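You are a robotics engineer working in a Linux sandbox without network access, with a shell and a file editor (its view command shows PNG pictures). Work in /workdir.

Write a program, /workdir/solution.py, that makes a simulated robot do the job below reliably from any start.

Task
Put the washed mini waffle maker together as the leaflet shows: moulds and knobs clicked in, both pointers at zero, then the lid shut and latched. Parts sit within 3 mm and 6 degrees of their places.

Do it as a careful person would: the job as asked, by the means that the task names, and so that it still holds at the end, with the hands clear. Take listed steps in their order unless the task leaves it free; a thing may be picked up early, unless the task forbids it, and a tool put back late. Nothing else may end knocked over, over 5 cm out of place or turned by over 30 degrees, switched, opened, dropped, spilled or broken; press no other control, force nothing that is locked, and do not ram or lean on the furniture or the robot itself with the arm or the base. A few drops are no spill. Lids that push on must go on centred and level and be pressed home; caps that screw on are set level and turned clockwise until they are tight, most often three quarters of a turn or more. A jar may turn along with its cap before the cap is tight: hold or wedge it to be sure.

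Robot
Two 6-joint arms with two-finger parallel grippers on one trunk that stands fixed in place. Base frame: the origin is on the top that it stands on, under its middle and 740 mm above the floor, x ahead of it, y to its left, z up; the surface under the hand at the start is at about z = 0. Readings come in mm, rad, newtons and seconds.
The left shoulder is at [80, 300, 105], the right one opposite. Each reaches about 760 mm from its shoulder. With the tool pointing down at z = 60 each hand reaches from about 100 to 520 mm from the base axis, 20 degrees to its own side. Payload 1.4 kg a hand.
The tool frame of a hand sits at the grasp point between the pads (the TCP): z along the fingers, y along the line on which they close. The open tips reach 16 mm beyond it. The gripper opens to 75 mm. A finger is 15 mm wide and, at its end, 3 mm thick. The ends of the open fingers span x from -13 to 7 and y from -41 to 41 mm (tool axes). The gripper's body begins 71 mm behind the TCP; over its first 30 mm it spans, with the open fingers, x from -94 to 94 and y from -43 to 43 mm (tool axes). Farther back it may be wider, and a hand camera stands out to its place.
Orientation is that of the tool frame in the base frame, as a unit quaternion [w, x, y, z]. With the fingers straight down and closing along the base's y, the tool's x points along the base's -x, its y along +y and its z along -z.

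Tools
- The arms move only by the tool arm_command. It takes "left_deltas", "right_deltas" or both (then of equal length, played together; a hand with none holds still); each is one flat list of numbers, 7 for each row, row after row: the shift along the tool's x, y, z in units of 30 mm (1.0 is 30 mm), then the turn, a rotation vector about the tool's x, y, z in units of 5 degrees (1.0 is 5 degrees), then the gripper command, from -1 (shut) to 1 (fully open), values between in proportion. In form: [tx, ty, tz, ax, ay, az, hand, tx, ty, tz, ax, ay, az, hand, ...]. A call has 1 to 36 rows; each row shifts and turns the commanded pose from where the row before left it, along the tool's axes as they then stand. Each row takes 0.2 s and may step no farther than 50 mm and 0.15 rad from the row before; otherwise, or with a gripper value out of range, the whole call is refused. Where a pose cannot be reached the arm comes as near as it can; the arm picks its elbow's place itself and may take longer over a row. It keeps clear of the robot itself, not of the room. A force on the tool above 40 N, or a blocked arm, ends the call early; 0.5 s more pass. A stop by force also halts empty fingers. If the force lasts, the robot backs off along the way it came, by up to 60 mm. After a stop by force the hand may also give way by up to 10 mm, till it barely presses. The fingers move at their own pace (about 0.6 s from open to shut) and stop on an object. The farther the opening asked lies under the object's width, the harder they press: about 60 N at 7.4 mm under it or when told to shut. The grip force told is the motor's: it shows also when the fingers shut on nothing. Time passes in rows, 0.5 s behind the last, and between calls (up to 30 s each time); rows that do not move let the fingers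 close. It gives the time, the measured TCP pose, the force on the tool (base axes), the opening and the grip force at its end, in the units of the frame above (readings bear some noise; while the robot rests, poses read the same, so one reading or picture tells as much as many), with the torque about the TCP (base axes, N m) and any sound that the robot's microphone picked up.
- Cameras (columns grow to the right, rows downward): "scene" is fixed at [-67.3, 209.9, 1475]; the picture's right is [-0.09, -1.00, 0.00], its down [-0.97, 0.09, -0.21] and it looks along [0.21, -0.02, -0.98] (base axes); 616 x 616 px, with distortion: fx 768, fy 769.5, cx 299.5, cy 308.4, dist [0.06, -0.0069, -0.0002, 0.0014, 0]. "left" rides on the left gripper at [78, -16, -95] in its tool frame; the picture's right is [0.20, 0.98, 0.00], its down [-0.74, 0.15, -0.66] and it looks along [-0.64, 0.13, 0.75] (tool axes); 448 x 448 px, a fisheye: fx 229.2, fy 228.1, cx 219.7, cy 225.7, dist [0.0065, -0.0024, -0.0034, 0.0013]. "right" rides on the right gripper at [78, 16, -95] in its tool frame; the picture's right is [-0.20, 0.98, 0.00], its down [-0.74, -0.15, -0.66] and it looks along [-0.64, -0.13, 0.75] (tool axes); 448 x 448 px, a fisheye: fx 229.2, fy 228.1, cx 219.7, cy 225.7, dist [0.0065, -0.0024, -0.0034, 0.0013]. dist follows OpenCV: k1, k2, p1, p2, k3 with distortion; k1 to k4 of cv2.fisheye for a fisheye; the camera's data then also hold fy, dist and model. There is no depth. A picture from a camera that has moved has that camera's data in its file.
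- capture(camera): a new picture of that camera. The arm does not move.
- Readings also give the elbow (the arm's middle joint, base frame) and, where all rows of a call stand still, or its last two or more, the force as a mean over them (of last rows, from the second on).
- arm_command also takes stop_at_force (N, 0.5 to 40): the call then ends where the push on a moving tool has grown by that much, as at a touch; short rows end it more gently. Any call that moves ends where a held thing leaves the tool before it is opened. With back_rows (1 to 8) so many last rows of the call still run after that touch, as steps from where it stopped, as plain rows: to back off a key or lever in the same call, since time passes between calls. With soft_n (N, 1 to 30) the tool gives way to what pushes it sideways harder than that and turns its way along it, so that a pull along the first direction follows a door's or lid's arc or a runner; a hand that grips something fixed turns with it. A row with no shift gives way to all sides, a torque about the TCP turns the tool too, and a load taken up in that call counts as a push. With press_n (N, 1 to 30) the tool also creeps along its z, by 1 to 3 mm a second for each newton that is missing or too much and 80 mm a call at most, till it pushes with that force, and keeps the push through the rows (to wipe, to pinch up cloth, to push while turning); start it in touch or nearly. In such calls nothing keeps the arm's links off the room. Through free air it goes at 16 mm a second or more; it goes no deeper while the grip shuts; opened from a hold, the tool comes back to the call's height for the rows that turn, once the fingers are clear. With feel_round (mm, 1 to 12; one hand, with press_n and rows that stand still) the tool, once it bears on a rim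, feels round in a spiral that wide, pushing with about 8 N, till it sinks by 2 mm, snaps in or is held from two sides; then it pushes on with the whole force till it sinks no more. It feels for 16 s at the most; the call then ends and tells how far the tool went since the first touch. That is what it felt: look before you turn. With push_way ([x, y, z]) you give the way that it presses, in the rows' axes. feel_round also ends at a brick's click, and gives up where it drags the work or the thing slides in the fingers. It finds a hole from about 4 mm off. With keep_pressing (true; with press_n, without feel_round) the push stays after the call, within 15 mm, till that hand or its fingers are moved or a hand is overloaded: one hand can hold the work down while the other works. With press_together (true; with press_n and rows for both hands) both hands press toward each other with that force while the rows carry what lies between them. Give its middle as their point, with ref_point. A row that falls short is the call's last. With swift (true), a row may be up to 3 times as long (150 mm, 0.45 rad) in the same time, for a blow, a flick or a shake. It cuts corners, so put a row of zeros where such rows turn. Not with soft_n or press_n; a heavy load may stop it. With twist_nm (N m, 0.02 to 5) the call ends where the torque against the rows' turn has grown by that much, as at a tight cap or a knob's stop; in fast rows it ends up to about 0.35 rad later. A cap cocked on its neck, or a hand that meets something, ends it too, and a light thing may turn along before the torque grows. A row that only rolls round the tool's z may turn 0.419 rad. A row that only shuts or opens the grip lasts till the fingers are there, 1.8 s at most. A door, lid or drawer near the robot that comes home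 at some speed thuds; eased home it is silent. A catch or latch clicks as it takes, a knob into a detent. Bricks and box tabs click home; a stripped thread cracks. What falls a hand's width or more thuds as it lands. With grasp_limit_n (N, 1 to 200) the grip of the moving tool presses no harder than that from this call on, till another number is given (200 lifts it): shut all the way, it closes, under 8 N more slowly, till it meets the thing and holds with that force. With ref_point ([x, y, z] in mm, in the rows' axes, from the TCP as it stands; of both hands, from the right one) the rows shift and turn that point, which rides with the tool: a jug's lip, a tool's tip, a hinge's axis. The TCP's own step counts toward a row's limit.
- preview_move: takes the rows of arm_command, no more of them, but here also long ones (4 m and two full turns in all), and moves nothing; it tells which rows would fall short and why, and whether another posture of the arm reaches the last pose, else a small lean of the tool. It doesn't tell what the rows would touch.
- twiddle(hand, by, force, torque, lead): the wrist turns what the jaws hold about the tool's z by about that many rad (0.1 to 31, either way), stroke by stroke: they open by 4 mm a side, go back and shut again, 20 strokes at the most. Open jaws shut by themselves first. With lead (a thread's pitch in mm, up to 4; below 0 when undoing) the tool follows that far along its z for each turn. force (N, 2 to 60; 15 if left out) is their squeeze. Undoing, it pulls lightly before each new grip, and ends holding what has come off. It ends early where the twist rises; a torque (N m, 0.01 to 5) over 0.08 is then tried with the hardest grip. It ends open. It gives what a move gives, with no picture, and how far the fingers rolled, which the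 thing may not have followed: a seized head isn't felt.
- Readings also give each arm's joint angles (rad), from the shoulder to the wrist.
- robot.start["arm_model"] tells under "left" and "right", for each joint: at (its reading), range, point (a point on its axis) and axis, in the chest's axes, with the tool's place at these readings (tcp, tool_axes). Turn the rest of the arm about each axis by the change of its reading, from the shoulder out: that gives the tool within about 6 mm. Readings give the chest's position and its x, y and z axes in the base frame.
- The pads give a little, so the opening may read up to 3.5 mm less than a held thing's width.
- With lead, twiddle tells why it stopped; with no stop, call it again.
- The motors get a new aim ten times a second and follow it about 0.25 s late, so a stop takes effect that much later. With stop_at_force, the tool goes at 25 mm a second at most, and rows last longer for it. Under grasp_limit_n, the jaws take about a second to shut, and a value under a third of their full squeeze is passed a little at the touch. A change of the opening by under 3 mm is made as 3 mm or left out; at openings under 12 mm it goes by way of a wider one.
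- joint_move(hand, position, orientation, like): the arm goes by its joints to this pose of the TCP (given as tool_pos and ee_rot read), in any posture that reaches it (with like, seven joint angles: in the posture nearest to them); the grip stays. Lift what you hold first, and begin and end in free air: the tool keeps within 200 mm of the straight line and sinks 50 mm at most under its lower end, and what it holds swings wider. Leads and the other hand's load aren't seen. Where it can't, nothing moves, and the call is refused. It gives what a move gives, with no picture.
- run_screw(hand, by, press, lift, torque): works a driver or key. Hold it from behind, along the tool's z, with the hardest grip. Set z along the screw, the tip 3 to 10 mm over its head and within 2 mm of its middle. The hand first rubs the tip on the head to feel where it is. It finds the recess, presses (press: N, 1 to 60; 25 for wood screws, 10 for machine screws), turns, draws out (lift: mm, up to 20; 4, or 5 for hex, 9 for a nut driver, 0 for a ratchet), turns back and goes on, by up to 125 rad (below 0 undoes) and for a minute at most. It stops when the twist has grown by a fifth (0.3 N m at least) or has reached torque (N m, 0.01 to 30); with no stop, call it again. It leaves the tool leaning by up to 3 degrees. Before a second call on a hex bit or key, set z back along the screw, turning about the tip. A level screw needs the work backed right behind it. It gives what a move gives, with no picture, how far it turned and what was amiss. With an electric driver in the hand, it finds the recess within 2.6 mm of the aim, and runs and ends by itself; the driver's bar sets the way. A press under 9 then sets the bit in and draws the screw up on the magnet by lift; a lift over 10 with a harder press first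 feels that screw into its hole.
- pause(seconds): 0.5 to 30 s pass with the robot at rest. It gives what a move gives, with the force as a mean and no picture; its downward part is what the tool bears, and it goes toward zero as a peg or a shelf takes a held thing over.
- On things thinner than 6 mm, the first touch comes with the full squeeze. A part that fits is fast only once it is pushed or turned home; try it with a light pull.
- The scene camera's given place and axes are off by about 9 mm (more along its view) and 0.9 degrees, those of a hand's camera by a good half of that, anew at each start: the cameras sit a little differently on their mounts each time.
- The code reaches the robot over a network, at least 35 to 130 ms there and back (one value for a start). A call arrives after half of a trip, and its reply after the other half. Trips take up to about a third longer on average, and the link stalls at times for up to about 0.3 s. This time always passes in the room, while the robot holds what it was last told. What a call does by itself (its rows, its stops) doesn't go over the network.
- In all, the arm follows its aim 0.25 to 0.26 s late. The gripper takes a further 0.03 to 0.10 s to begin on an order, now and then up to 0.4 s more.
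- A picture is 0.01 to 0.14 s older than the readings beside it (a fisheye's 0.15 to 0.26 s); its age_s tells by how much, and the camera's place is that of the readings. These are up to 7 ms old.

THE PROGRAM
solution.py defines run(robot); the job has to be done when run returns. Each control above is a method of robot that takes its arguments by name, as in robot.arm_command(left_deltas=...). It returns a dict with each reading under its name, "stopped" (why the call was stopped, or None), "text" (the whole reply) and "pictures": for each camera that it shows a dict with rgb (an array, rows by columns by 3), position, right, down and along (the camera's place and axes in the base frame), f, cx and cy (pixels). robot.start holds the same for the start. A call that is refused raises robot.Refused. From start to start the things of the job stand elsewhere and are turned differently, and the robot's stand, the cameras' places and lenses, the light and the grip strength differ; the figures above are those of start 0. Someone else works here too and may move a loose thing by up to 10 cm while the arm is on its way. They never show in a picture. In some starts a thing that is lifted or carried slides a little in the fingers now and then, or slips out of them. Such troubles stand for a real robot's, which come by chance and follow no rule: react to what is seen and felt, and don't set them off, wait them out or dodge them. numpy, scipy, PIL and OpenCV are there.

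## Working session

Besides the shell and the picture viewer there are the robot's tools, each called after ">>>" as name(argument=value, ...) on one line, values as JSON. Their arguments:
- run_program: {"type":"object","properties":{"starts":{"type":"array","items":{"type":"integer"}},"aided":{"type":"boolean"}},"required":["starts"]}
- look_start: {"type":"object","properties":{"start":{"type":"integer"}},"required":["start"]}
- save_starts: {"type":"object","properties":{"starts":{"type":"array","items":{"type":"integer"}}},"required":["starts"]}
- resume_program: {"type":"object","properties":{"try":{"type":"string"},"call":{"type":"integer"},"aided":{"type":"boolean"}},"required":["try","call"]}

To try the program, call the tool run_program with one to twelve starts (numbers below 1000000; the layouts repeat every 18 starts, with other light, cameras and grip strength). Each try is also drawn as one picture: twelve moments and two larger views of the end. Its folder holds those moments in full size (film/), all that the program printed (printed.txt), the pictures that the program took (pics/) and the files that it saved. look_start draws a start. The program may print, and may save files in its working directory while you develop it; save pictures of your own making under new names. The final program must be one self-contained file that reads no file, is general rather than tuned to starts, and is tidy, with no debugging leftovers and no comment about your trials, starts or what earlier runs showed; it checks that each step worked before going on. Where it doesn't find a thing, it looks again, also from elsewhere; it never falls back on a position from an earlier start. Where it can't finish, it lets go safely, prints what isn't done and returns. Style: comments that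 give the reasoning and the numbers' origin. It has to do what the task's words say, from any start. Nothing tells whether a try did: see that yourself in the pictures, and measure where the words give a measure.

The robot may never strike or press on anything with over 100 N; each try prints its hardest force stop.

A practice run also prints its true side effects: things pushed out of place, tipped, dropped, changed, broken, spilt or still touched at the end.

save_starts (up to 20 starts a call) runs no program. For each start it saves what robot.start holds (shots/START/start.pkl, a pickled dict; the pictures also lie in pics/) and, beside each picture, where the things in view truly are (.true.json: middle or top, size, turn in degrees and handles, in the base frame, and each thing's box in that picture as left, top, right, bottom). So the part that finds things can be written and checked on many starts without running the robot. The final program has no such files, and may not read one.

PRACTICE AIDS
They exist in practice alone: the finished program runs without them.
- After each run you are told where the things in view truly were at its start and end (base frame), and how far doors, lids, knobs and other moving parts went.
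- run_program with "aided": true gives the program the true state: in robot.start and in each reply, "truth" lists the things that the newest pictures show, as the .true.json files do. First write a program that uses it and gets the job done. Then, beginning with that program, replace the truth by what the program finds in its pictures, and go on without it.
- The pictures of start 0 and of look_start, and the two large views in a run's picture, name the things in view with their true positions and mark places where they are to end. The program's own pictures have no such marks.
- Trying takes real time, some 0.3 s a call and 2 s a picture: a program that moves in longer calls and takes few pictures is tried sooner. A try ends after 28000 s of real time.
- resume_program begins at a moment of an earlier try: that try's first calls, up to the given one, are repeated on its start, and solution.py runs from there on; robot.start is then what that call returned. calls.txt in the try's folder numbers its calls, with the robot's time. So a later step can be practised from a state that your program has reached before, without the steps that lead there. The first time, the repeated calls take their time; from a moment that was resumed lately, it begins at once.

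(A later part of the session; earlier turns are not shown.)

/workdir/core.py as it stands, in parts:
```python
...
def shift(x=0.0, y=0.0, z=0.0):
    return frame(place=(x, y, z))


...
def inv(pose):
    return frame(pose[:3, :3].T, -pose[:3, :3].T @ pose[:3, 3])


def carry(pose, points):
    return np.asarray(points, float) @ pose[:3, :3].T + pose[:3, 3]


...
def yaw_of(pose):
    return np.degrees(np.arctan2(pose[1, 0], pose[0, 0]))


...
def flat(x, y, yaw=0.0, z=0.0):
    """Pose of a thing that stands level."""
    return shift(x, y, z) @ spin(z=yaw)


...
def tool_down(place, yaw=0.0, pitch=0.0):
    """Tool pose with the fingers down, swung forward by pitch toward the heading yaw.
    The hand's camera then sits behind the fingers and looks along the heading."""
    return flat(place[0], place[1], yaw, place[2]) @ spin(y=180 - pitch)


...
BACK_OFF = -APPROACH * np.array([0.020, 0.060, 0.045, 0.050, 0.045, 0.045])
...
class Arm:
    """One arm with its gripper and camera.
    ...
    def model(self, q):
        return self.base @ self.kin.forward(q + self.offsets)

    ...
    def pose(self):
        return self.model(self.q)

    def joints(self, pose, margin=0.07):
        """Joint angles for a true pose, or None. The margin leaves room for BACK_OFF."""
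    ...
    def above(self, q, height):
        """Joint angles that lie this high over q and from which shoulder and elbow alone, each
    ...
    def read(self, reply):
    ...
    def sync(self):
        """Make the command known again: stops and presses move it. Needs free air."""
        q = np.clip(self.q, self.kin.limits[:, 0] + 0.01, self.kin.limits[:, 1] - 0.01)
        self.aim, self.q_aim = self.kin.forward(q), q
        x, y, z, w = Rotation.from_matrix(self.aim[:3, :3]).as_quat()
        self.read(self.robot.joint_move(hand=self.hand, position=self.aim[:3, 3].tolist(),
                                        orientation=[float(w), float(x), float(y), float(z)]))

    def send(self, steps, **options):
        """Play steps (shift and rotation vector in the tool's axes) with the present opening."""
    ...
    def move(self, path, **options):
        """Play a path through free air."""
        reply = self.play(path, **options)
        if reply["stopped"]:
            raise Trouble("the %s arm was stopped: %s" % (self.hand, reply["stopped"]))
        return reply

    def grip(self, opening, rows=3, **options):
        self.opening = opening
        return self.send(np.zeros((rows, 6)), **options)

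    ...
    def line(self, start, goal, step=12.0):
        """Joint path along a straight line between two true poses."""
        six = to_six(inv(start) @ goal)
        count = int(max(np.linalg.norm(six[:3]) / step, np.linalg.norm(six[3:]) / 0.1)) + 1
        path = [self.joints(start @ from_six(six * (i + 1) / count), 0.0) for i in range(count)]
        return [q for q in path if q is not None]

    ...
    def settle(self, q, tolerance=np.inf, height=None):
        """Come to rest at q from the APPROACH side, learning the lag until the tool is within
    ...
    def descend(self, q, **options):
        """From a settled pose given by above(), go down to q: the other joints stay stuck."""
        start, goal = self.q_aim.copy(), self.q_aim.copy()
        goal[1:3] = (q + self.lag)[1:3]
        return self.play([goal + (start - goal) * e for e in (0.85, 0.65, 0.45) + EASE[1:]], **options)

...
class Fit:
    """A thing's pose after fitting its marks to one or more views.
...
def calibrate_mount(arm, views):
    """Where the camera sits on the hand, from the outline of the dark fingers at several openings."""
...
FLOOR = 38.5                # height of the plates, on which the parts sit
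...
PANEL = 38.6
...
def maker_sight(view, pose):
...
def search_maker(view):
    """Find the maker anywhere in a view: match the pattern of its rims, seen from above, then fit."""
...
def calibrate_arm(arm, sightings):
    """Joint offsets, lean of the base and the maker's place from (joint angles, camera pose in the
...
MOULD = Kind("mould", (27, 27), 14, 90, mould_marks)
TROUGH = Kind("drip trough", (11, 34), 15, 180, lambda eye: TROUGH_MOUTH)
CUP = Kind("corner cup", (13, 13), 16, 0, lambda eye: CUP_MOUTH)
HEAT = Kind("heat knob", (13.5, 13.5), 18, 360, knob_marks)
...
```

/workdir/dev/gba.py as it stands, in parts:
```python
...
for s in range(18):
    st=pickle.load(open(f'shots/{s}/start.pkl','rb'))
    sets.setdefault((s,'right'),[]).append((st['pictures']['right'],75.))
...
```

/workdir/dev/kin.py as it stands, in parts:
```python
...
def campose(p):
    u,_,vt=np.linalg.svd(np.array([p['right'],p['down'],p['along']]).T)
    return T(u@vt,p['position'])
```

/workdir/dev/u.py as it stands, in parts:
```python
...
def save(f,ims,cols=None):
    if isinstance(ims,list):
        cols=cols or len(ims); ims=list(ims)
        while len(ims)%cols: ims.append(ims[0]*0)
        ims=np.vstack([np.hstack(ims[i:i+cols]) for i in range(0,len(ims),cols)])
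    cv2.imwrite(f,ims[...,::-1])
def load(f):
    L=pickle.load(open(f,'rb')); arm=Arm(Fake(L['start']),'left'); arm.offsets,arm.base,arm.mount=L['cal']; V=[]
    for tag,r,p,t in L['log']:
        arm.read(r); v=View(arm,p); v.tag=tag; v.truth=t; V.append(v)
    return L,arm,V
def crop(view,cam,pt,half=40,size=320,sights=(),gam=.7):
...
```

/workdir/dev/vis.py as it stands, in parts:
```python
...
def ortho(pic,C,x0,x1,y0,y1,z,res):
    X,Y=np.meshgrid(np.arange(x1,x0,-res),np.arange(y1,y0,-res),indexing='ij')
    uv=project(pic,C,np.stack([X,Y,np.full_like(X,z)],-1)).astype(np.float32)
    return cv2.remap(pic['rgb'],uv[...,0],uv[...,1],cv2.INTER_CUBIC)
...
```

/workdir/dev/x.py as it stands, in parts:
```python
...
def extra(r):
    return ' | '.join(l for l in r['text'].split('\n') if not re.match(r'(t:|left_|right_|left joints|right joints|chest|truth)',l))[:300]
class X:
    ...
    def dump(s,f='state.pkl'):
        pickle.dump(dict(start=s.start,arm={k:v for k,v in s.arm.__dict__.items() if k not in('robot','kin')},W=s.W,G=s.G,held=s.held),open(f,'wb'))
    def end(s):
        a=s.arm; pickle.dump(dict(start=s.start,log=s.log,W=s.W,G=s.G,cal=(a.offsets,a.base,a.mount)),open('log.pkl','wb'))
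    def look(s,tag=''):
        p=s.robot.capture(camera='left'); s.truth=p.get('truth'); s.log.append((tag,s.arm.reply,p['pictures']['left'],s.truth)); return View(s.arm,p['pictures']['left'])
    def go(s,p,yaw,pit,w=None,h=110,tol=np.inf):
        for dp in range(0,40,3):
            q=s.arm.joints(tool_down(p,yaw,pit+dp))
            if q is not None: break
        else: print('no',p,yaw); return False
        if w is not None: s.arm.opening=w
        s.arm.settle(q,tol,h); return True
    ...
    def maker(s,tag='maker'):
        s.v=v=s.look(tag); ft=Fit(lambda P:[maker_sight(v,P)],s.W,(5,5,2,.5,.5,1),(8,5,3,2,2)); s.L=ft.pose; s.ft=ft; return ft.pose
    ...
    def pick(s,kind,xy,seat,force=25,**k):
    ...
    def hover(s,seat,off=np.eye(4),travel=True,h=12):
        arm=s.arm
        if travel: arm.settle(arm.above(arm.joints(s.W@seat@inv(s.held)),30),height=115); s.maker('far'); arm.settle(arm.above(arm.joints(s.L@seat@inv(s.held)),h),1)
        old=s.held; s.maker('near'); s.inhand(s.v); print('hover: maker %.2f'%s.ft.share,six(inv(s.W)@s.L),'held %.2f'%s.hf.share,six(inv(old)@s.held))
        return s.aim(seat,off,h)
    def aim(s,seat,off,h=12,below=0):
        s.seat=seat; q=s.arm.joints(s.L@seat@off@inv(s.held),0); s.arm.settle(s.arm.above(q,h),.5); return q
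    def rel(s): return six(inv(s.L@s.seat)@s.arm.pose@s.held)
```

>>> run_program(starts=[0], aided=true)

```text
start 0: the program ran to its end; ended at 159 s after 83 calls; force stops 0; side effects: maker mould is still touched; picture: runs/010_start0/film.png
truly, at the start (base frame, mm): mini waffle maker middle [382.0, 513.0, 28.0], turned -92.0 degrees; drip trough middle [260.0, 326.0, 8.0], turned -91.0 degrees; drip trough middle [153.0, 271.0, 8.0], turned -58.0 degrees; corner cup middle [180.0, 443.0, 8.0], turned -62.0 degrees; corner cup middle [256.0, 239.0, 8.0], turned -72.0 degrees; corner cup middle [358.0, 185.0, 8.0], turned -87.0 degrees; corner cup middle [485.0, 183.0, 8.0], turned -100.0 degrees; mini mould middle [132.0, 112.0, 7.0], turned -80.0 degrees; mini mould middle [239.0, 34.0, 7.0], turned -120.0 degrees; mini mould middle [416.0, 185.0, 7.0], turned -95.0 degrees; mini mould middle [339.0, 13.0, 7.0], turned -100.0 degrees; mini mould middle [380.0, 90.0, 7.0], turned -81.0 degrees; mini mould middle [418.0, 4.0, 7.0], turned -90.0 degrees; mini mould middle [532.0, 89.0, 7.0], turned -96.0 degrees; mini mould middle [520.0, 10.0, 7.0], turned -98.0 degrees; heat knob middle [312.0, 207.0, 9.0], turned -92.0 degrees
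truly, at the end (base frame, mm): mini waffle maker middle [382.0, 512.0, 28.0], turned -92.0 degrees; drip trough middle [260.0, 326.0, 8.0], turned -91.0 degrees; drip trough middle [153.0, 271.0, 8.0], turned -58.0 degrees; corner cup middle [180.0, 443.0, 8.0], turned -62.0 degrees; corner cup middle [256.0, 239.0, 8.0], turned -72.0 degrees; corner cup middle [358.0, 185.0, 8.0], turned -87.0 degrees; corner cup middle [485.0, 183.0, 8.0], turned -100.0 degrees; mini mould middle [132.0, 112.0, 7.0], turned -80.0 degrees; mini mould middle [239.0, 34.0, 7.0], turned -120.0 degrees; mini mould middle [416.0, 185.0, 7.0], turned -95.0 degrees; mini mould middle [339.0, 13.0, 7.0], turned -100.0 degrees; mini mould middle [369.0, 485.0, 59.0], turned -89.0 degrees; mini mould middle [418.0, 4.0, 7.0], turned -90.0 degrees; mini mould middle [532.0, 89.0, 7.0], turned -96.0 degrees; mini mould middle [520.0, 10.0, 7.0], turned -98.0 degrees; heat knob middle [312.0, 207.0, 9.0], turned -92.0 degrees
pick mould share 0.83 z 0.2 miss [ 0.4  0.4 -1.3 -0.2  0.1 -0.1]
  width 53.6 23.2 
  held [] [-0.7  1.2  0.3 -0.2 -0.2 -0.1] share 0.72 [0.4 0.3 0.6]
hover: maker 0.87 [0.5 0.8 0.2 0.1 0.1 0. ] held 0.55 [-0.1  0.2  0.1 -0.3 -0.5 -0.1]
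(0, 0, 0) [0.5 0.9 0.3 0.7 0.3 0.2] [-4.4 -1.4 -0.6] 
     [([369.0, 486.0, 45.0], -91.0, 2)]
(1, 0, 0) [ 1.1  0.9 -0.4  0.1  0.1 -0.1] [-8.3 -2.8 -1. ] 
     [([370.0, 486.0, 45.0], -92.0, 1)]
(0, 1, 0) [ 1.2  1.1 -0.3  0.2  0.1  0.1] [-7.  -2.  -1.2] 
     [([370.0, 486.0, 45.0], -91.0, 1)]
(-1, 0, 0) [-1.   0.1  0.5  0.2  0.1  0.1] [-4.6 -1.  -1.2] 
     [([368.0, 485.0, 46.0], -91.0, 1)]
(0, -1, 0) [ 0.7  0.4 -0.2  0.7  0.4  0. ] [-6.5 -2.3 -0.8] 
     [([370.0, 486.0, 45.0], -91.0, 2)]
(2, 2, 0) [ 1.2  1.4 -0.3  0.2  0.4  0.1] [-7.  -2.9 -0.7] 
     [([370.0, 486.0, 45.0], -91.0, 1)]
(0, 0, 2) [ 0.9  1.4  0.4  0.3 -0.1  2.2] [-4.3 -0.9  0.5] 
     [([370.0, 486.0, 45.0], -89.0, 1)]
```

```bash
cd /workdir && cat runs/010_start0/calls.txt | tail -42 | cut -c1-90 | head -16; cat > dev/show.py <<'E'
"""show.py run out cols half size idx... : crops about the TCP of logged pictures"""
from u import *
L,arm,V=load(f'runs/{sys.argv[1]}/log.pkl'); cols,half,size=map(int,sys.argv[2:5]); ims=[]
ix=[int(a) for a in sys.argv[5:]] or range(len(V))
for i in ix:
    v=V[i]; im=crop(v,arm.mount,np.array([0,0,25.]),half,size); cv2.putText(im,'%d %s'%(i,v.tag),(3,14),0,.5,(0,255,255)); ims.append(im)
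save('v/a.png',ims,cols)
E
python dev/show.py 010_start0 3 110 500 -10 -9 -8 -7 -2 -1
```

```text
42 89.8 s arm_command
43 92.0 s arm_command
44 92.1 s capture
45 92.9 s arm_command
46 95.3 s arm_command
47 97.6 s arm_command
48 100.0 s arm_command
49 102.2 s arm_command
50 102.3 s capture
51 103.1 s arm_command
52 105.5 s arm_command
53 107.8 s arm_command
54 110.2 s arm_command
55 112.6 s arm_command
56 115.0 s arm_command
57 117.2 s arm_command
```

View /workdir/v/a.png

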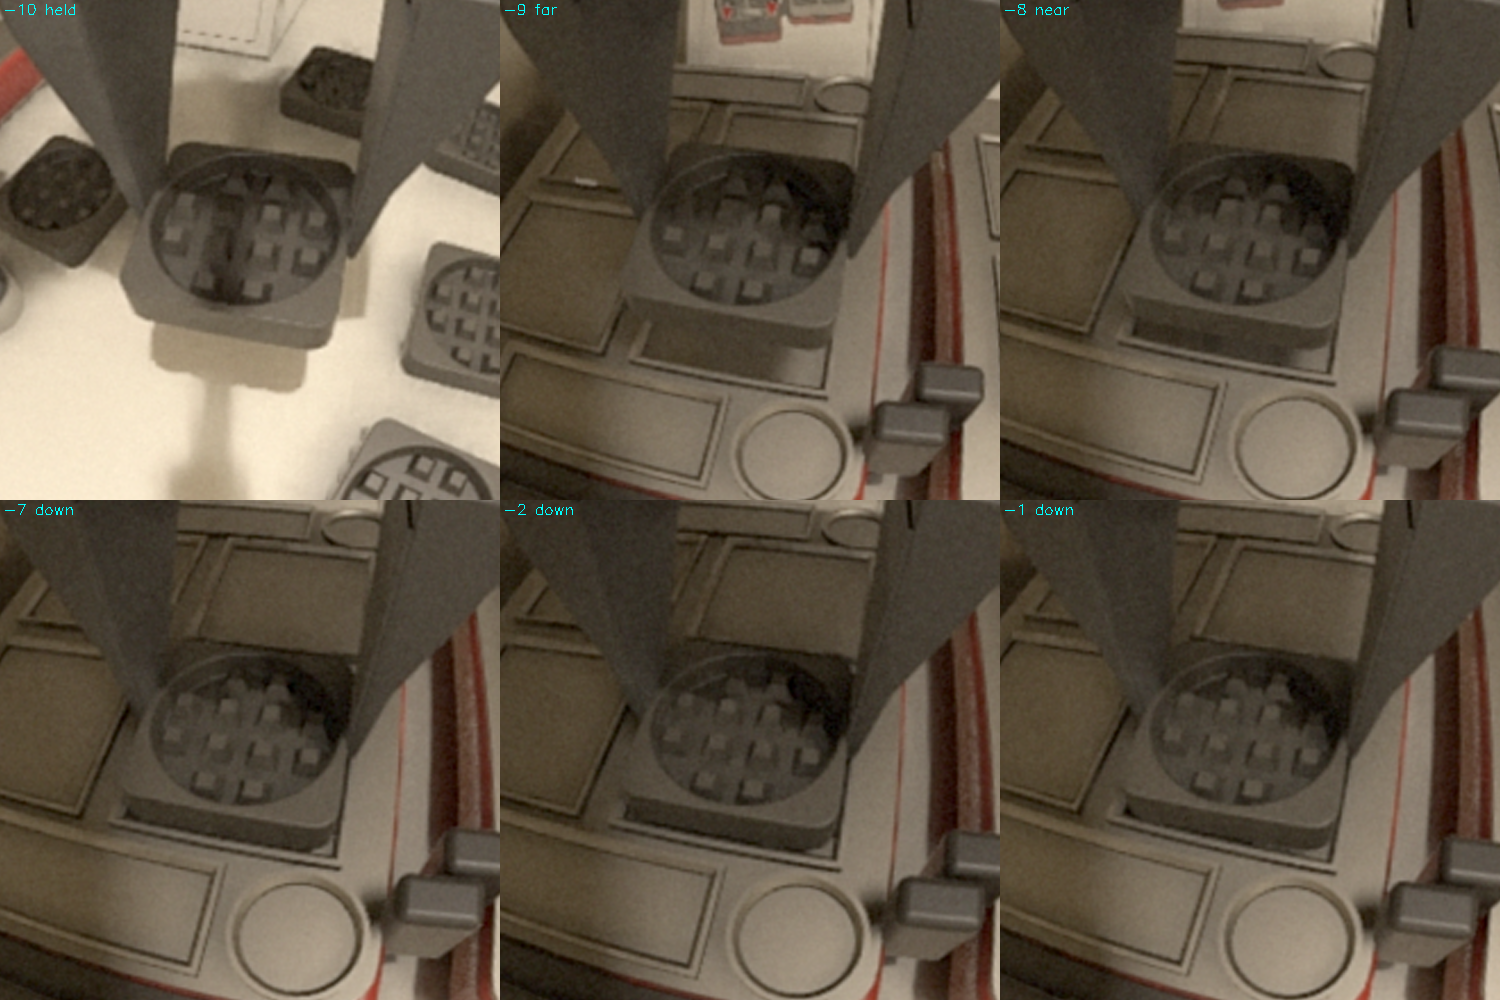

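```bash
cd /workdir && cat > solution.py <<'E'
import sys; sys.path.insert(0,'/workdir/dev')
from x import *
def run(robot):
    x=X(robot,'/workdir/runs/010_start0/s1.pkl'); arm=x.arm; x.kind=MOULD; arm.read(robot.start); arm.sync()
    def tr(): x.look('down'); print('    ',[(t['centre'],t['yaw'],t['tilt']) for t in x.truth if t['centre'][2]>20])
    try:
        seat=shift(-35,-35,FLOOR); x.hover(seat,travel=False)
        for off in [(3,0,0),(-4,0,0),(0,4,0),(0,0,6)]:
            q=x.aim(seat,flat(*off)); r=arm.descend(arm.above(q,-3)); print(off,x.rel(),arm.force,extra(r)); tr()
            arm.move([arm.above(q,15)+BACK_OFF*[0,.5,.5,0,0,0]])
        q=x.aim(seat,flat(0,0,0)); r=arm.descend(arm.above(q,-3)); print(off,x.rel(),arm.force,extra(r))
        for n in (5,10,15,20,25):
            r=arm.send(np.zeros((5,6)),press_n=n); print(n,x.rel(),arm.force,extra(r))
        tr()
    finally: x.end()
E
```

```text
(no output)
```

>>> resume_program(try="010_start0", call=51, aided=true)

```text
start 0: the program ran to its end; ended at 160 s after 35 calls; force stops 0; side effects: maker mould is still touched; picture: runs/011_start0/film.png
truly, at the start (base frame, mm): mini waffle maker middle [382.0, 513.0, 28.0], turned -92.0 degrees; drip trough middle [260.0, 326.0, 8.0], turned -91.0 degrees; drip trough middle [153.0, 271.0, 8.0], turned -58.0 degrees; corner cup middle [180.0, 443.0, 8.0], turned -62.0 degrees; corner cup middle [256.0, 239.0, 8.0], turned -72.0 degrees; corner cup middle [358.0, 185.0, 8.0], turned -87.0 degrees; corner cup middle [485.0, 183.0, 8.0], turned -100.0 degrees; mini mould middle [132.0, 112.0, 7.0], turned -80.0 degrees; mini mould middle [239.0, 34.0, 7.0], turned -120.0 degrees; mini mould middle [416.0, 185.0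, 7.0], turned -95.0 degrees; mini mould middle [339.0, 13.0, 7.0], turned -100.0 degrees; mini mould middle [380.0, 90.0, 7.0], turned -81.0 degrees; mini mould middle [418.0, 4.0, 7.0], turned -90.0 degrees; mini mould middle [532.0, 89.0, 7.0], turned -96.0 degrees; mini mould middle [520.0, 10.0, 7.0], turned -98.0 degrees; heat knob middle [312.0, 207.0, 9.0], turned -92.0 degrees
truly, at the end (base frame, mm): mini waffle maker middle [382.0, 512.0, 28.0], turned -92.0 degrees; drip trough middle [260.0, 326.0, 8.0], turned -91.0 degrees; drip trough middle [153.0, 271.0, 8.0], turned -58.0 degrees; corner cup middle [180.0, 443.0, 8.0], turned -62.0 degrees; corner cup middle [256.0, 239.0, 8.0], turned -72.0 degrees; corner cup middle [358.0, 185.0, 8.0], turned -87.0 degrees; corner cup middle [485.0, 183.0, 8.0], turned -100.0 degrees; mini mould middle [132.0, 112.0, 7.0], turned -80.0 degrees; mini mould middle [239.0, 34.0, 7.0], turned -120.0 degrees; mini mould middle [416.0, 185.0, 7.0], turned -95.0 degrees; mini mould middle [339.0, 13.0, 7.0], turned -100.0 degrees; mini mould middle [370.0, 486.0, 43.0], turned -91.0 degrees; mini mould middle [418.0, 4.0, 7.0], turned -90.0 degrees; mini mould middle [532.0, 89.0, 7.0], turned -96.0 degrees; mini mould middle [520.0, 10.0, 7.0], turned -98.0 degrees; heat knob middle [312.0, 207.0, 9.0], turned -92.0 degrees
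hover: maker 0.87 [ 0.9  1.9  0.6  0.1 -0.2  0.1] held 0.64 [-0.  -0.4 -0.  -0.2  0.  -0. ]
(3, 0, 0) [ 0.5 -0.6 -0.4  0.2  0.8  0.3] [-6.6 -2.6 -1.7] 
     [([382.0, 512.0, 28.0], -92.0, 0), ([370.0, 486.0, 45.0], -91.0, 2)]
(-4, 0, 0) [-3.   0.4  1.5  0.3  0.2  0.1] [-8.2 -1.7 -0.8] 
     [([382.0, 512.0, 28.0], -92.0, 0), ([366.0, 487.0, 47.0], -91.0, 1)]
(0, 4, 0) [ 1.   4.8  1.6  0.3  0.  -0. ] [-5.5 -2.4 -1.1] 
     [([382.0, 512.0, 28.0], -92.0, 0), ([370.0, 491.0, 47.0], -91.0, 1)]
(0, 0, 6) [-0.4 -0.3  1.2  0.   0.3  6.2] [-5.6 -2.2 -1.7] 
     [([382.0, 512.0, 28.0], -92.0, 0), ([369.0, 486.0, 46.0], -85.0, 1)]
(0, 0, 6) [ 0.3 -0.7 -0.7  0.2  0.3  0.1] [-7.2 -3.1 -1.7] 
5 [ 1.2  0.6 -1.6  0.3  0.2  0.1] [-1.2  0.6  5. ] 
10 [ 1.3  1.  -2.4  0.4  0.1  0.1] [ 1.7  1.7 12. ] 
15 [ 1.3  1.3 -2.8  0.4  0.1  0.1] [ 4.6  1.7 17.2] 
20 [ 1.3  1.7 -3.5  0.7 -0.   0.1] [ 4.1  1.3 20. ] 
25 [ 1.3  1.8 -5.6  0.9 -0.5  0.2] [ 3.5  1.3 23.5] heard: snap
     [([382.0, 512.0, 28.0], -92.0, 0), ([370.0, 486.0, 43.0], -91.0, 0)]
```

```bash
cd /workdir && sed -n 18,24p runs/010_start0/calls.txt
cat >> dev/x.py <<'E'
    def tr(s,tag='down'): s.look(tag); print('    ',[(t['name'][:9],t['centre'],t['yaw'],t['tilt']) for t in s.truth if t['centre'][2]>20])
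    def up(s,z=100):
        a=s.arm; d=a.reading[:3,:3].T@[0,0,1]; n=int((z-a.pose[2,3])/10); a.send([np.r_[d*10,0,0,0]]*n); a.sync()
    def press(s,ns=(6,12,18,24,30)):
        for n in ns:
            r=s.arm.send(np.zeros((5,6)),press_n=n,push_way=(s.arm.pose[:3,:3].T@[0,0,-1]).tolist()); print('  ',n,s.rel(),s.arm.force,s.arm.width,extra(r))
            if 'snap' in r['text']: break
E
cat > solution.py <<'E'
import sys; sys.path.insert(0,'/workdir/dev')
from x import *
def run(robot):
    x=X(robot,'/workdir/runs/010_start0/s0.pkl'); arm=x.arm; arm.read(robot.start); arm.sync()
    try:
        for kind,xy,seat,tips in [(TROUGH,(260,326),shift(-84,0,FLOOR),7),(CUP,(256,239),shift(-84,-57.8,FLOOR),7),(HEAT,(312,207),shift(-130,46.6,PANEL+2),6)]:
            seat=x.pick(kind,xy,seat,tips=tips); q=x.hover(seat,h=14); print('  at',x.rel()); x.dump(kind.name[:4]+'.pkl'); print('t',arm.reply['t'])
            r=arm.descend(arm.above(q,-3)); print('  down',x.rel(),arm.force,extra(r)); x.tr(); x.press(); x.tr()
            arm.grip(arm.width+5); x.up(); x.tr('after')
        x.dump('s2.pkl')
    finally: x.end()
E
```

```text
18 39.7 s arm_command
19 39.8 s capture
20 45.6 s arm_command
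21 45.6 s capture
22 50.3 s arm_command
23 50.4 s capture
24 53.5 s arm_command
```

>>> resume_program(try="010_start0", call=21, aided=true)

```text
start 0: the program crashed; ended at 172 s after 71 calls; force stops 0; side effects: maker heat is still touched; picture: runs/012_start0/film.png
truly, at the start (base frame, mm): mini waffle maker middle [382.0, 513.0, 28.0], turned -92.0 degrees; drip trough middle [260.0, 326.0, 8.0], turned -91.0 degrees; drip trough middle [153.0, 271.0, 8.0], turned -58.0 degrees; corner cup middle [180.0, 443.0, 8.0], turned -62.0 degrees; corner cup middle [256.0, 239.0, 8.0], turned -72.0 degrees; corner cup middle [358.0, 185.0, 8.0], turned -87.0 degrees; corner cup middle [485.0, 183.0, 8.0], turned -100.0 degrees; mini mould middle [132.0, 112.0, 7.0], turned -80.0 degrees; mini mould middle [239.0, 34.0, 7.0], turned -120.0 degrees; mini mould middle [416.0, 185.0, 7.0], turned -95.0 degrees; mini mould middle [339.0, 13.0, 7.0], turned -100.0 degrees; mini mould middle [380.0, 90.0, 7.0], turned -81.0 degrees; mini mould middle [418.0, 4.0, 7.0], turned -90.0 degrees; mini mould middle [532.0, 89.0, 7.0], turned -96.0 degrees; mini mould middle [520.0, 10.0, 7.0], turned -98.0 degrees; heat knob middle [312.0, 207.0, 9.0], turned -92.0 degrees
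truly, at the end (base frame, mm): mini waffle maker middle [396.0, 477.0, 28.0], turned -83.0 degrees; drip trough middle [349.0, 451.0, 48.0], turned -39.0 degrees; drip trough middle [153.0, 271.0, 8.0], turned -58.0 degrees; corner cup middle [180.0, 443.0, 8.0], turned -62.0 degrees; corner cup middle [344.0, 420.0, 44.0], turned -66.0 degrees; corner cup middle [358.0, 185.0, 8.0], turned -87.0 degrees; corner cup middle [485.0, 183.0, 8.0], turned -100.0 degrees; mini mould middle [132.0, 112.0, 7.0], turned -80.0 degrees; mini mould middle [239.0, 34.0, 7.0], turned -120.0 degrees; mini mould middle [416.0, 185.0, 7.0], turned -95.0 degrees; mini mould middle [339.0, 13.0, 7.0], turned -100.0 degrees; mini mould middle [380.0, 90.0, 7.0], turned -81.0 degrees; mini mould middle [418.0, 4.0, 7.0], turned -90.0 degrees; mini mould middle [532.0, 89.0, 7.0], turned -96.0 degrees; mini mould middle [520.0, 10.0, 7.0], turned -98.0 degrees; heat knob middle [273.0, 564.0, 97.0], turned -92.0 degrees
 -0.2  0.1 -0.1]
  width 24.4 23.6 
  held [] [ 0.5  0.3  0.4 -0.3 -0.8 -0. ] share 0.92 [0.8 0.6 0.9]
hover: maker 0.87 [ 0.7  0.9 -0.3  0.   0.1 -0. ] held 0.67 [ 0.1  0.4  0.2 -0.1 -0.6 -0. ]
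  at [ 0.9  0.5 14.1  0.8 -2.8 -0.1]
t 131.6
  down [0.7 0.6 0.4 0.1 0.5 0.2] [-5.9 -2.6 -1.3] 
     [('mini waff', [382.0, 513.0, 28.0], -92.0, 0), ('drip trou', [322.0, 523.0, 44.0], -91.0, 0), ('corner cu', [320.0, 465.0, 44.0], -59.0, 2)]
   6 [ 1.5  1.1 -1.   0.2  0.3  0.2] [-1.8 -0.2  7.8] 24.4 
   12 [ 1.2  1.4 -1.5  0.2  0.4  0.2] [ 1.8  0.6 14.8] 24.2 
   18 [ 1.2  1.5 -4.4  0.4  0.4  0.4] [ 1.6  0.4 17.7] 23.2 
   24 [ 0.7  2.1 -5.6  0.8  0.4  0.4] [ 3.  0. 23.] 23.2 
   30 [-0.6  2.3 -8.6  0.9  0.4  0.4] [ 2.3  0.  29.1] 23.2 
     [('mini waff', [382.0, 513.0, 28.0], -92.0, 0), ('drip trou', [322.0, 523.0, 44.0], -91.0, 0), ('corner cu', [320.0, 465.0, 44.0], -69.0, 0)]
     [('mini waff', [382.0, 513.0, 28.0], -92.0, 0), ('drip trou', [322.0, 523.0, 44.0], -91.0, 0), ('corner cu', [320.0, 465.0, 44.0], -69.0, 0)]
pick heat knob share 0.85 z 0.0 miss [-0.3 -0.5 -1.8 -0.3 -0.   0. ]
  width 26.0 22.9 
  held [] [-0.4 -0.1  0.4 -0.7 -0.1 -0.1] share 0.82 [0.6 0.4 0.8]
Traceback (most recent call last):
  File "solution.py", line 7, in run
    seat=x.pick(kind,xy,seat,tips=tips); q=x.hover(seat,h=14); print('  at',x.rel()); x.dump(kind.name[:4]+'.pkl'); print('t',arm.reply['t'])
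                                           ~~~~~~~^^^^^^^^^^^
  File "/workdir/dev/x.py", line 79, in hover
    if travel: arm.settle(arm.above(arm.joints(s.W@seat@inv(s.held)),30),height=115); s.maker('far'); arm.settle(arm.above(arm.joints(s.L@seat@inv(s.held)),h),1)
               ~~~~~~~~~~^^^^^^^^^^^^^^^^^^^^^^^^^^^^^^^^^^^^^^^^^^^^^^^^^^^^^^^^^^^
  File "/workdir/core.py", line 280, in settle
    self.move(path + [back, back] + [q + self.lag + (BACK_OFF - self.lag) * e for e in EASE])
    ~~~~~~~~~^^^^^^^^^^^^^^^^^^^^^^^^^^^^^^^^^^^^^^^^^^^^^^^^^^^^^^^^^^^^^^^^^^^^^^^^^^^^^^^^
  File "/workdir/core.py", line 237, in move
    raise Trouble("the %s arm was stopped: %s" % (self.hand, reply["stopped"]))
core.Trouble: the left arm was stopped: stopped in row 18 (left hand): the arm was blocked (forearm on something outside); the commanded pose is now the measured one
```

```bash
cd /workdir && head -22 runs/012_start0/printed.txt
```

```text
pick drip trough share 0.92 z -0.1 miss [ 1.4  0.2 -1.9 -0.2 -0.2 -0.3]
  width 67.6 22.6 
  held [] [-0.6  0.  -0.4 -0.3  0.9  0.5] share 0.97 [0.8 2.  0.9]
hover: maker 0.87 [ 1.   1.3  0.1  0.1 -0.   0. ] held 1.00 [-0.   0.  -0.4  0.1  1.3 -0.3]
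  at [ 0.3 -0.1 14.3  1.4 -1.8  0. ]
t 82.8
  down [-1.1 -0.2  1.7 -0.2  0.3  0.4] [-4.6 -2.8 -1.2] 
     [('mini waff', [382.0, 513.0, 28.0], -92.0, 0), ('drip trou', [320.0, 522.0, 48.0], -91.0, 1)]
   6 [-0.7  0.4  1.1 -0.1  0.4  0.5] [ 0.2 -0.7  7.7] 67.6 
   12 [ 2.1  1.9 -3.4  0.3 -0.1  0.4] [ 0.7  0.3 12.5] 67.6 
   18 [ 2.2  2.1 -4.7  0.3 -0.2  0.4] [ 2.   0.8 18.4] 67.6 
   24 [ 2.2  2.4 -5.6  0.8 -0.5  0.4] [ 2.5 -0.1 22.4] 67.6 
   30 [ -0.1   2.  -10.6   0.8  -0.4   0.5] [-0.2 -2.3 27.6] 67.8 
     [('mini waff', [382.0, 513.0, 28.0], -92.0, 0), ('drip trou', [322.0, 523.0, 44.0], -91.0, 0)]
     [('mini waff', [382.0, 513.0, 28.0], -92.0, 0), ('drip trou', [322.0, 523.0, 44.0], -91.0, 0)]
pick corner cup share 0.83 z 1.0 miss [ 0.8  0.6 -0.7 -0.2  0.1 -0.1]
  width 24.4 23.6 
  held [] [ 0.5  0.3  0.4 -0.3 -0.8 -0. ] share 0.92 [0.8 0.6 0.9]
hover: maker 0.87 [ 0.7  0.9 -0.3  0.   0.1 -0. ] held 0.67 [ 0.1  0.4  0.2 -0.1 -0.6 -0. ]
  at [ 0.9  0.5 14.1  0.8 -2.8 -0.1]
t 131.6
  down [0.7 0.6 0.4 0.1 0.5 0.2] [-5.9 -2.6 -1.3] 
```

View /workdir/runs/012_start0/film.png

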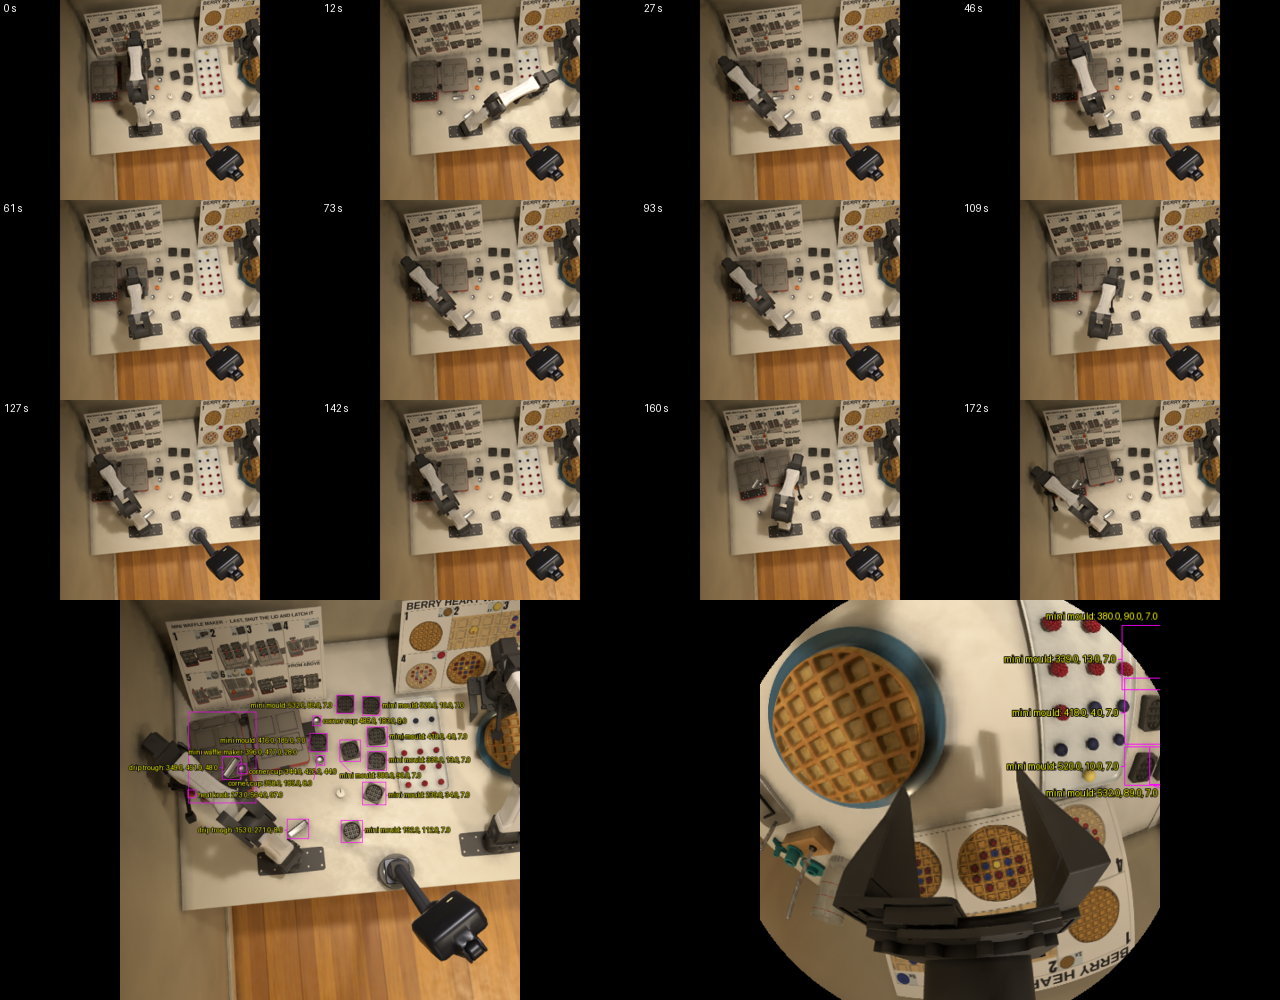

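```bash
cd /workdir && cat > dev/t16.py <<'E'
from u import *
L,arm,V=load('runs/012_start0/log.pkl')
for v in V[-6:]: print(v.tag,arm.model(v.q)[:3,3].round(),v.width,[(t['name'][:9],t['centre'],t['yaw']) for t in v.truth if t['centre'][2]>20][:2])
import vis,kin
ims=[]
for s in range(18):
    st=pickle.load(open(f'shots/{s}/start.pkl','rb')); p=st['pictures']['scene']; import json
    tr=json.load(open(glob.glob(f'shots/{s}/**/*scene*.true.json',recursive=True)[0])); tr=tr if isinstance(tr,list) else tr.get('things',tr)
    mk=[t for t in tr if 'maker' in t['name']][0]; W=flat(*mk['centre'][:2],mk['yaw']+90)@shift(23.5,11.5)
    im=vis.ortho(p,inv(W)@kin.campose(p),-300,300,-330,270,0,2.); im=np.ascontiguousarray((255*(im/255.)**.7).astype(np.uint8))
    for y in (77,100,150): cv2.line(im,(int((270-y)/2),0),(int((270-y)/2),300),(0,255,0) if y==77 else (0,255,255))
    for x in (104,150): cv2.line(im,(0,int((300-x)/2)),(300,int((300-x)/2)),(0,255,0) if x==104 else (0,255,255))
    cv2.putText(im,'%d y%d %d'%(s,mk['centre'][1],mk['yaw']+90),(150,290),0,.5,(255,0,0),2); ims.append(im)
save('v/a.png',ims,6)
E
python dev/t16.py
```

```text
down [314. 461.  62.] 24.4 [('mini waff', [382.0, 513.0, 28.0], -92.0), ('drip trou', [322.0, 523.0, 44.0], -91.0)]
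down [312. 462.  53.] 23.2 [('mini waff', [382.0, 513.0, 28.0], -92.0), ('drip trou', [322.0, 523.0, 44.0], -91.0)]
after [314. 465.  57.] 28.4 [('mini waff', [382.0, 513.0, 28.0], -92.0), ('drip trou', [322.0, 523.0, 44.0], -91.0)]
pre [305. 197.  82.] 74.8 [('mini waff', [396.0, 477.0, 28.0], -83.0), ('drip trou', [349.0, 451.0, 48.0], -39.0)]
hover [302. 203.  50.] 74.8 [('mini waff', [396.0, 477.0, 28.0], -83.0), ('drip trou', [349.0, 451.0, 48.0], -39.0)]
held [308. 201.  85.] 26.0 [('mini waff', [396.0, 477.0, 28.0], -83.0), ('drip trou', [349.0, 451.0, 48.0], -39.0)]
```

View /workdir/v/a.png

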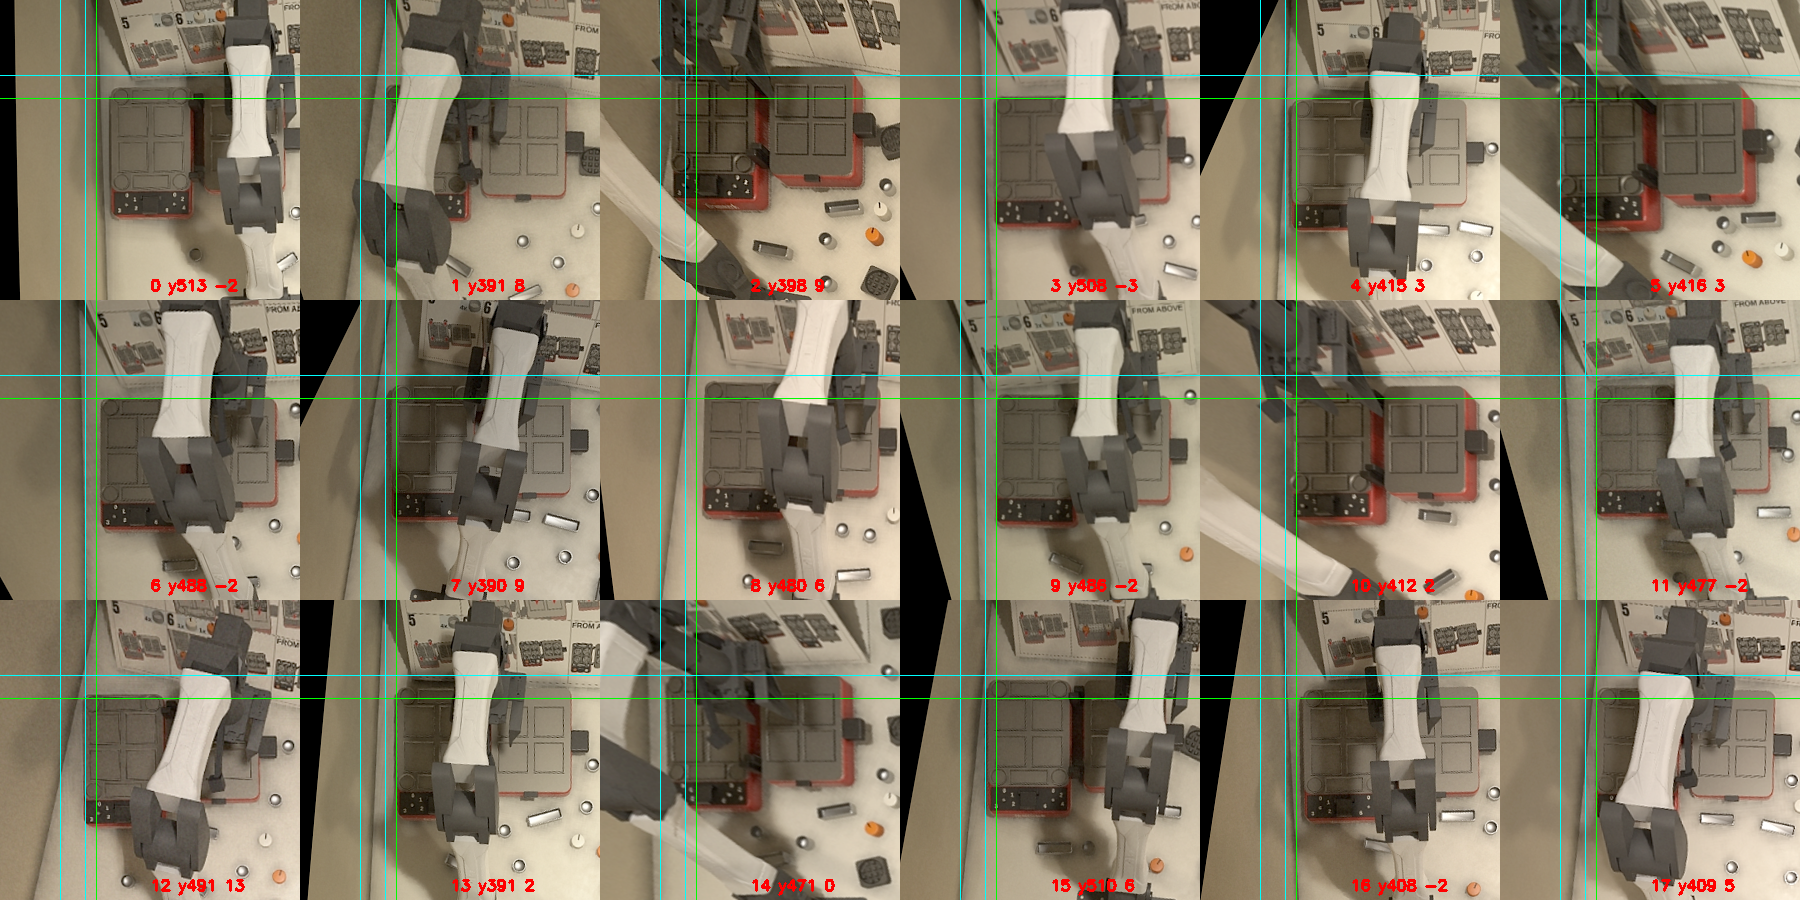

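```bash
cd /workdir
cat > solution.py <<'E'
import sys; sys.path.insert(0,'/workdir/dev')
from x import *
def run(robot):
    x=X(robot); arm=x.arm; V=[]; x.W=x.G=np.eye(4)
    try:
        for r,az,dy,z,w in [(200,15,0,135,50),(250,-20,0,135,75),(230,-52,0,135,25),(250,-78,0,135,75),(410,-68,0,135,50),(380,-42,0,135,75),(510,-50,15,160,0),(490,-32,-20,160,0)]:
            p=np.r_[arm.foot+r*np.array([np.cos(np.radians(az)),np.sin(np.radians(az))]),z]
            if x.go(p,az+dy,0,w): V.append(x.look('survey'))
        calibrate_mount(arm,V)
        x.go((320,320,130),0,3); v=x.look('maker'); ft=search_maker(v); S=[(v.q,inv(ft.pose)@v.camera)]; W,e=calibrate_arm(arm,S); sh=[ft.share]
        for p,y,pit in [((0,-40,130),0,12),((-170,-50,120),15,0),((-60,-75,120),-65,3),((-30,-190,110),55,3),((10,-130,170),10,25)]:
            if x.go(carry(W,p),yaw_of(W)+y,pit):
                v=x.look('maker'); ft=Fit(lambda P:[maker_sight(v,P)],W,(20,20,20,5,5,5),(10,6,4,3,2,2))
                if ft.share<.7: ft=search_maker(v)
                S.append((v.q,inv(ft.pose)@v.camera)); W,e=calibrate_arm(arm,S); sh.append(ft.share)
        x.W=W; print('%.2f %.2f'%(min(sh),e))
        if robot.start['truth'][0]['centre'][1]==513:
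            R=Arm(robot,'right'); R.read(arm.reply); R.sync(); out=[]
            R.opening=0; R.settle(R.joints(tool_down((230,-260,250),75,45),0),height=200)
            for yaw,w in ((-35,75),(55,75),(-125,0)):
                x.go((300,80,130),yaw,0,w); R.read(arm.reply); out.append((arm.reply,robot.capture(camera='right')['pictures']['right'],robot.capture(camera='scene')['pictures']['scene']))
            pickle.dump(out,open('shape.pkl','wb'))
    finally: x.end()
E
```

```text
(no output)
```

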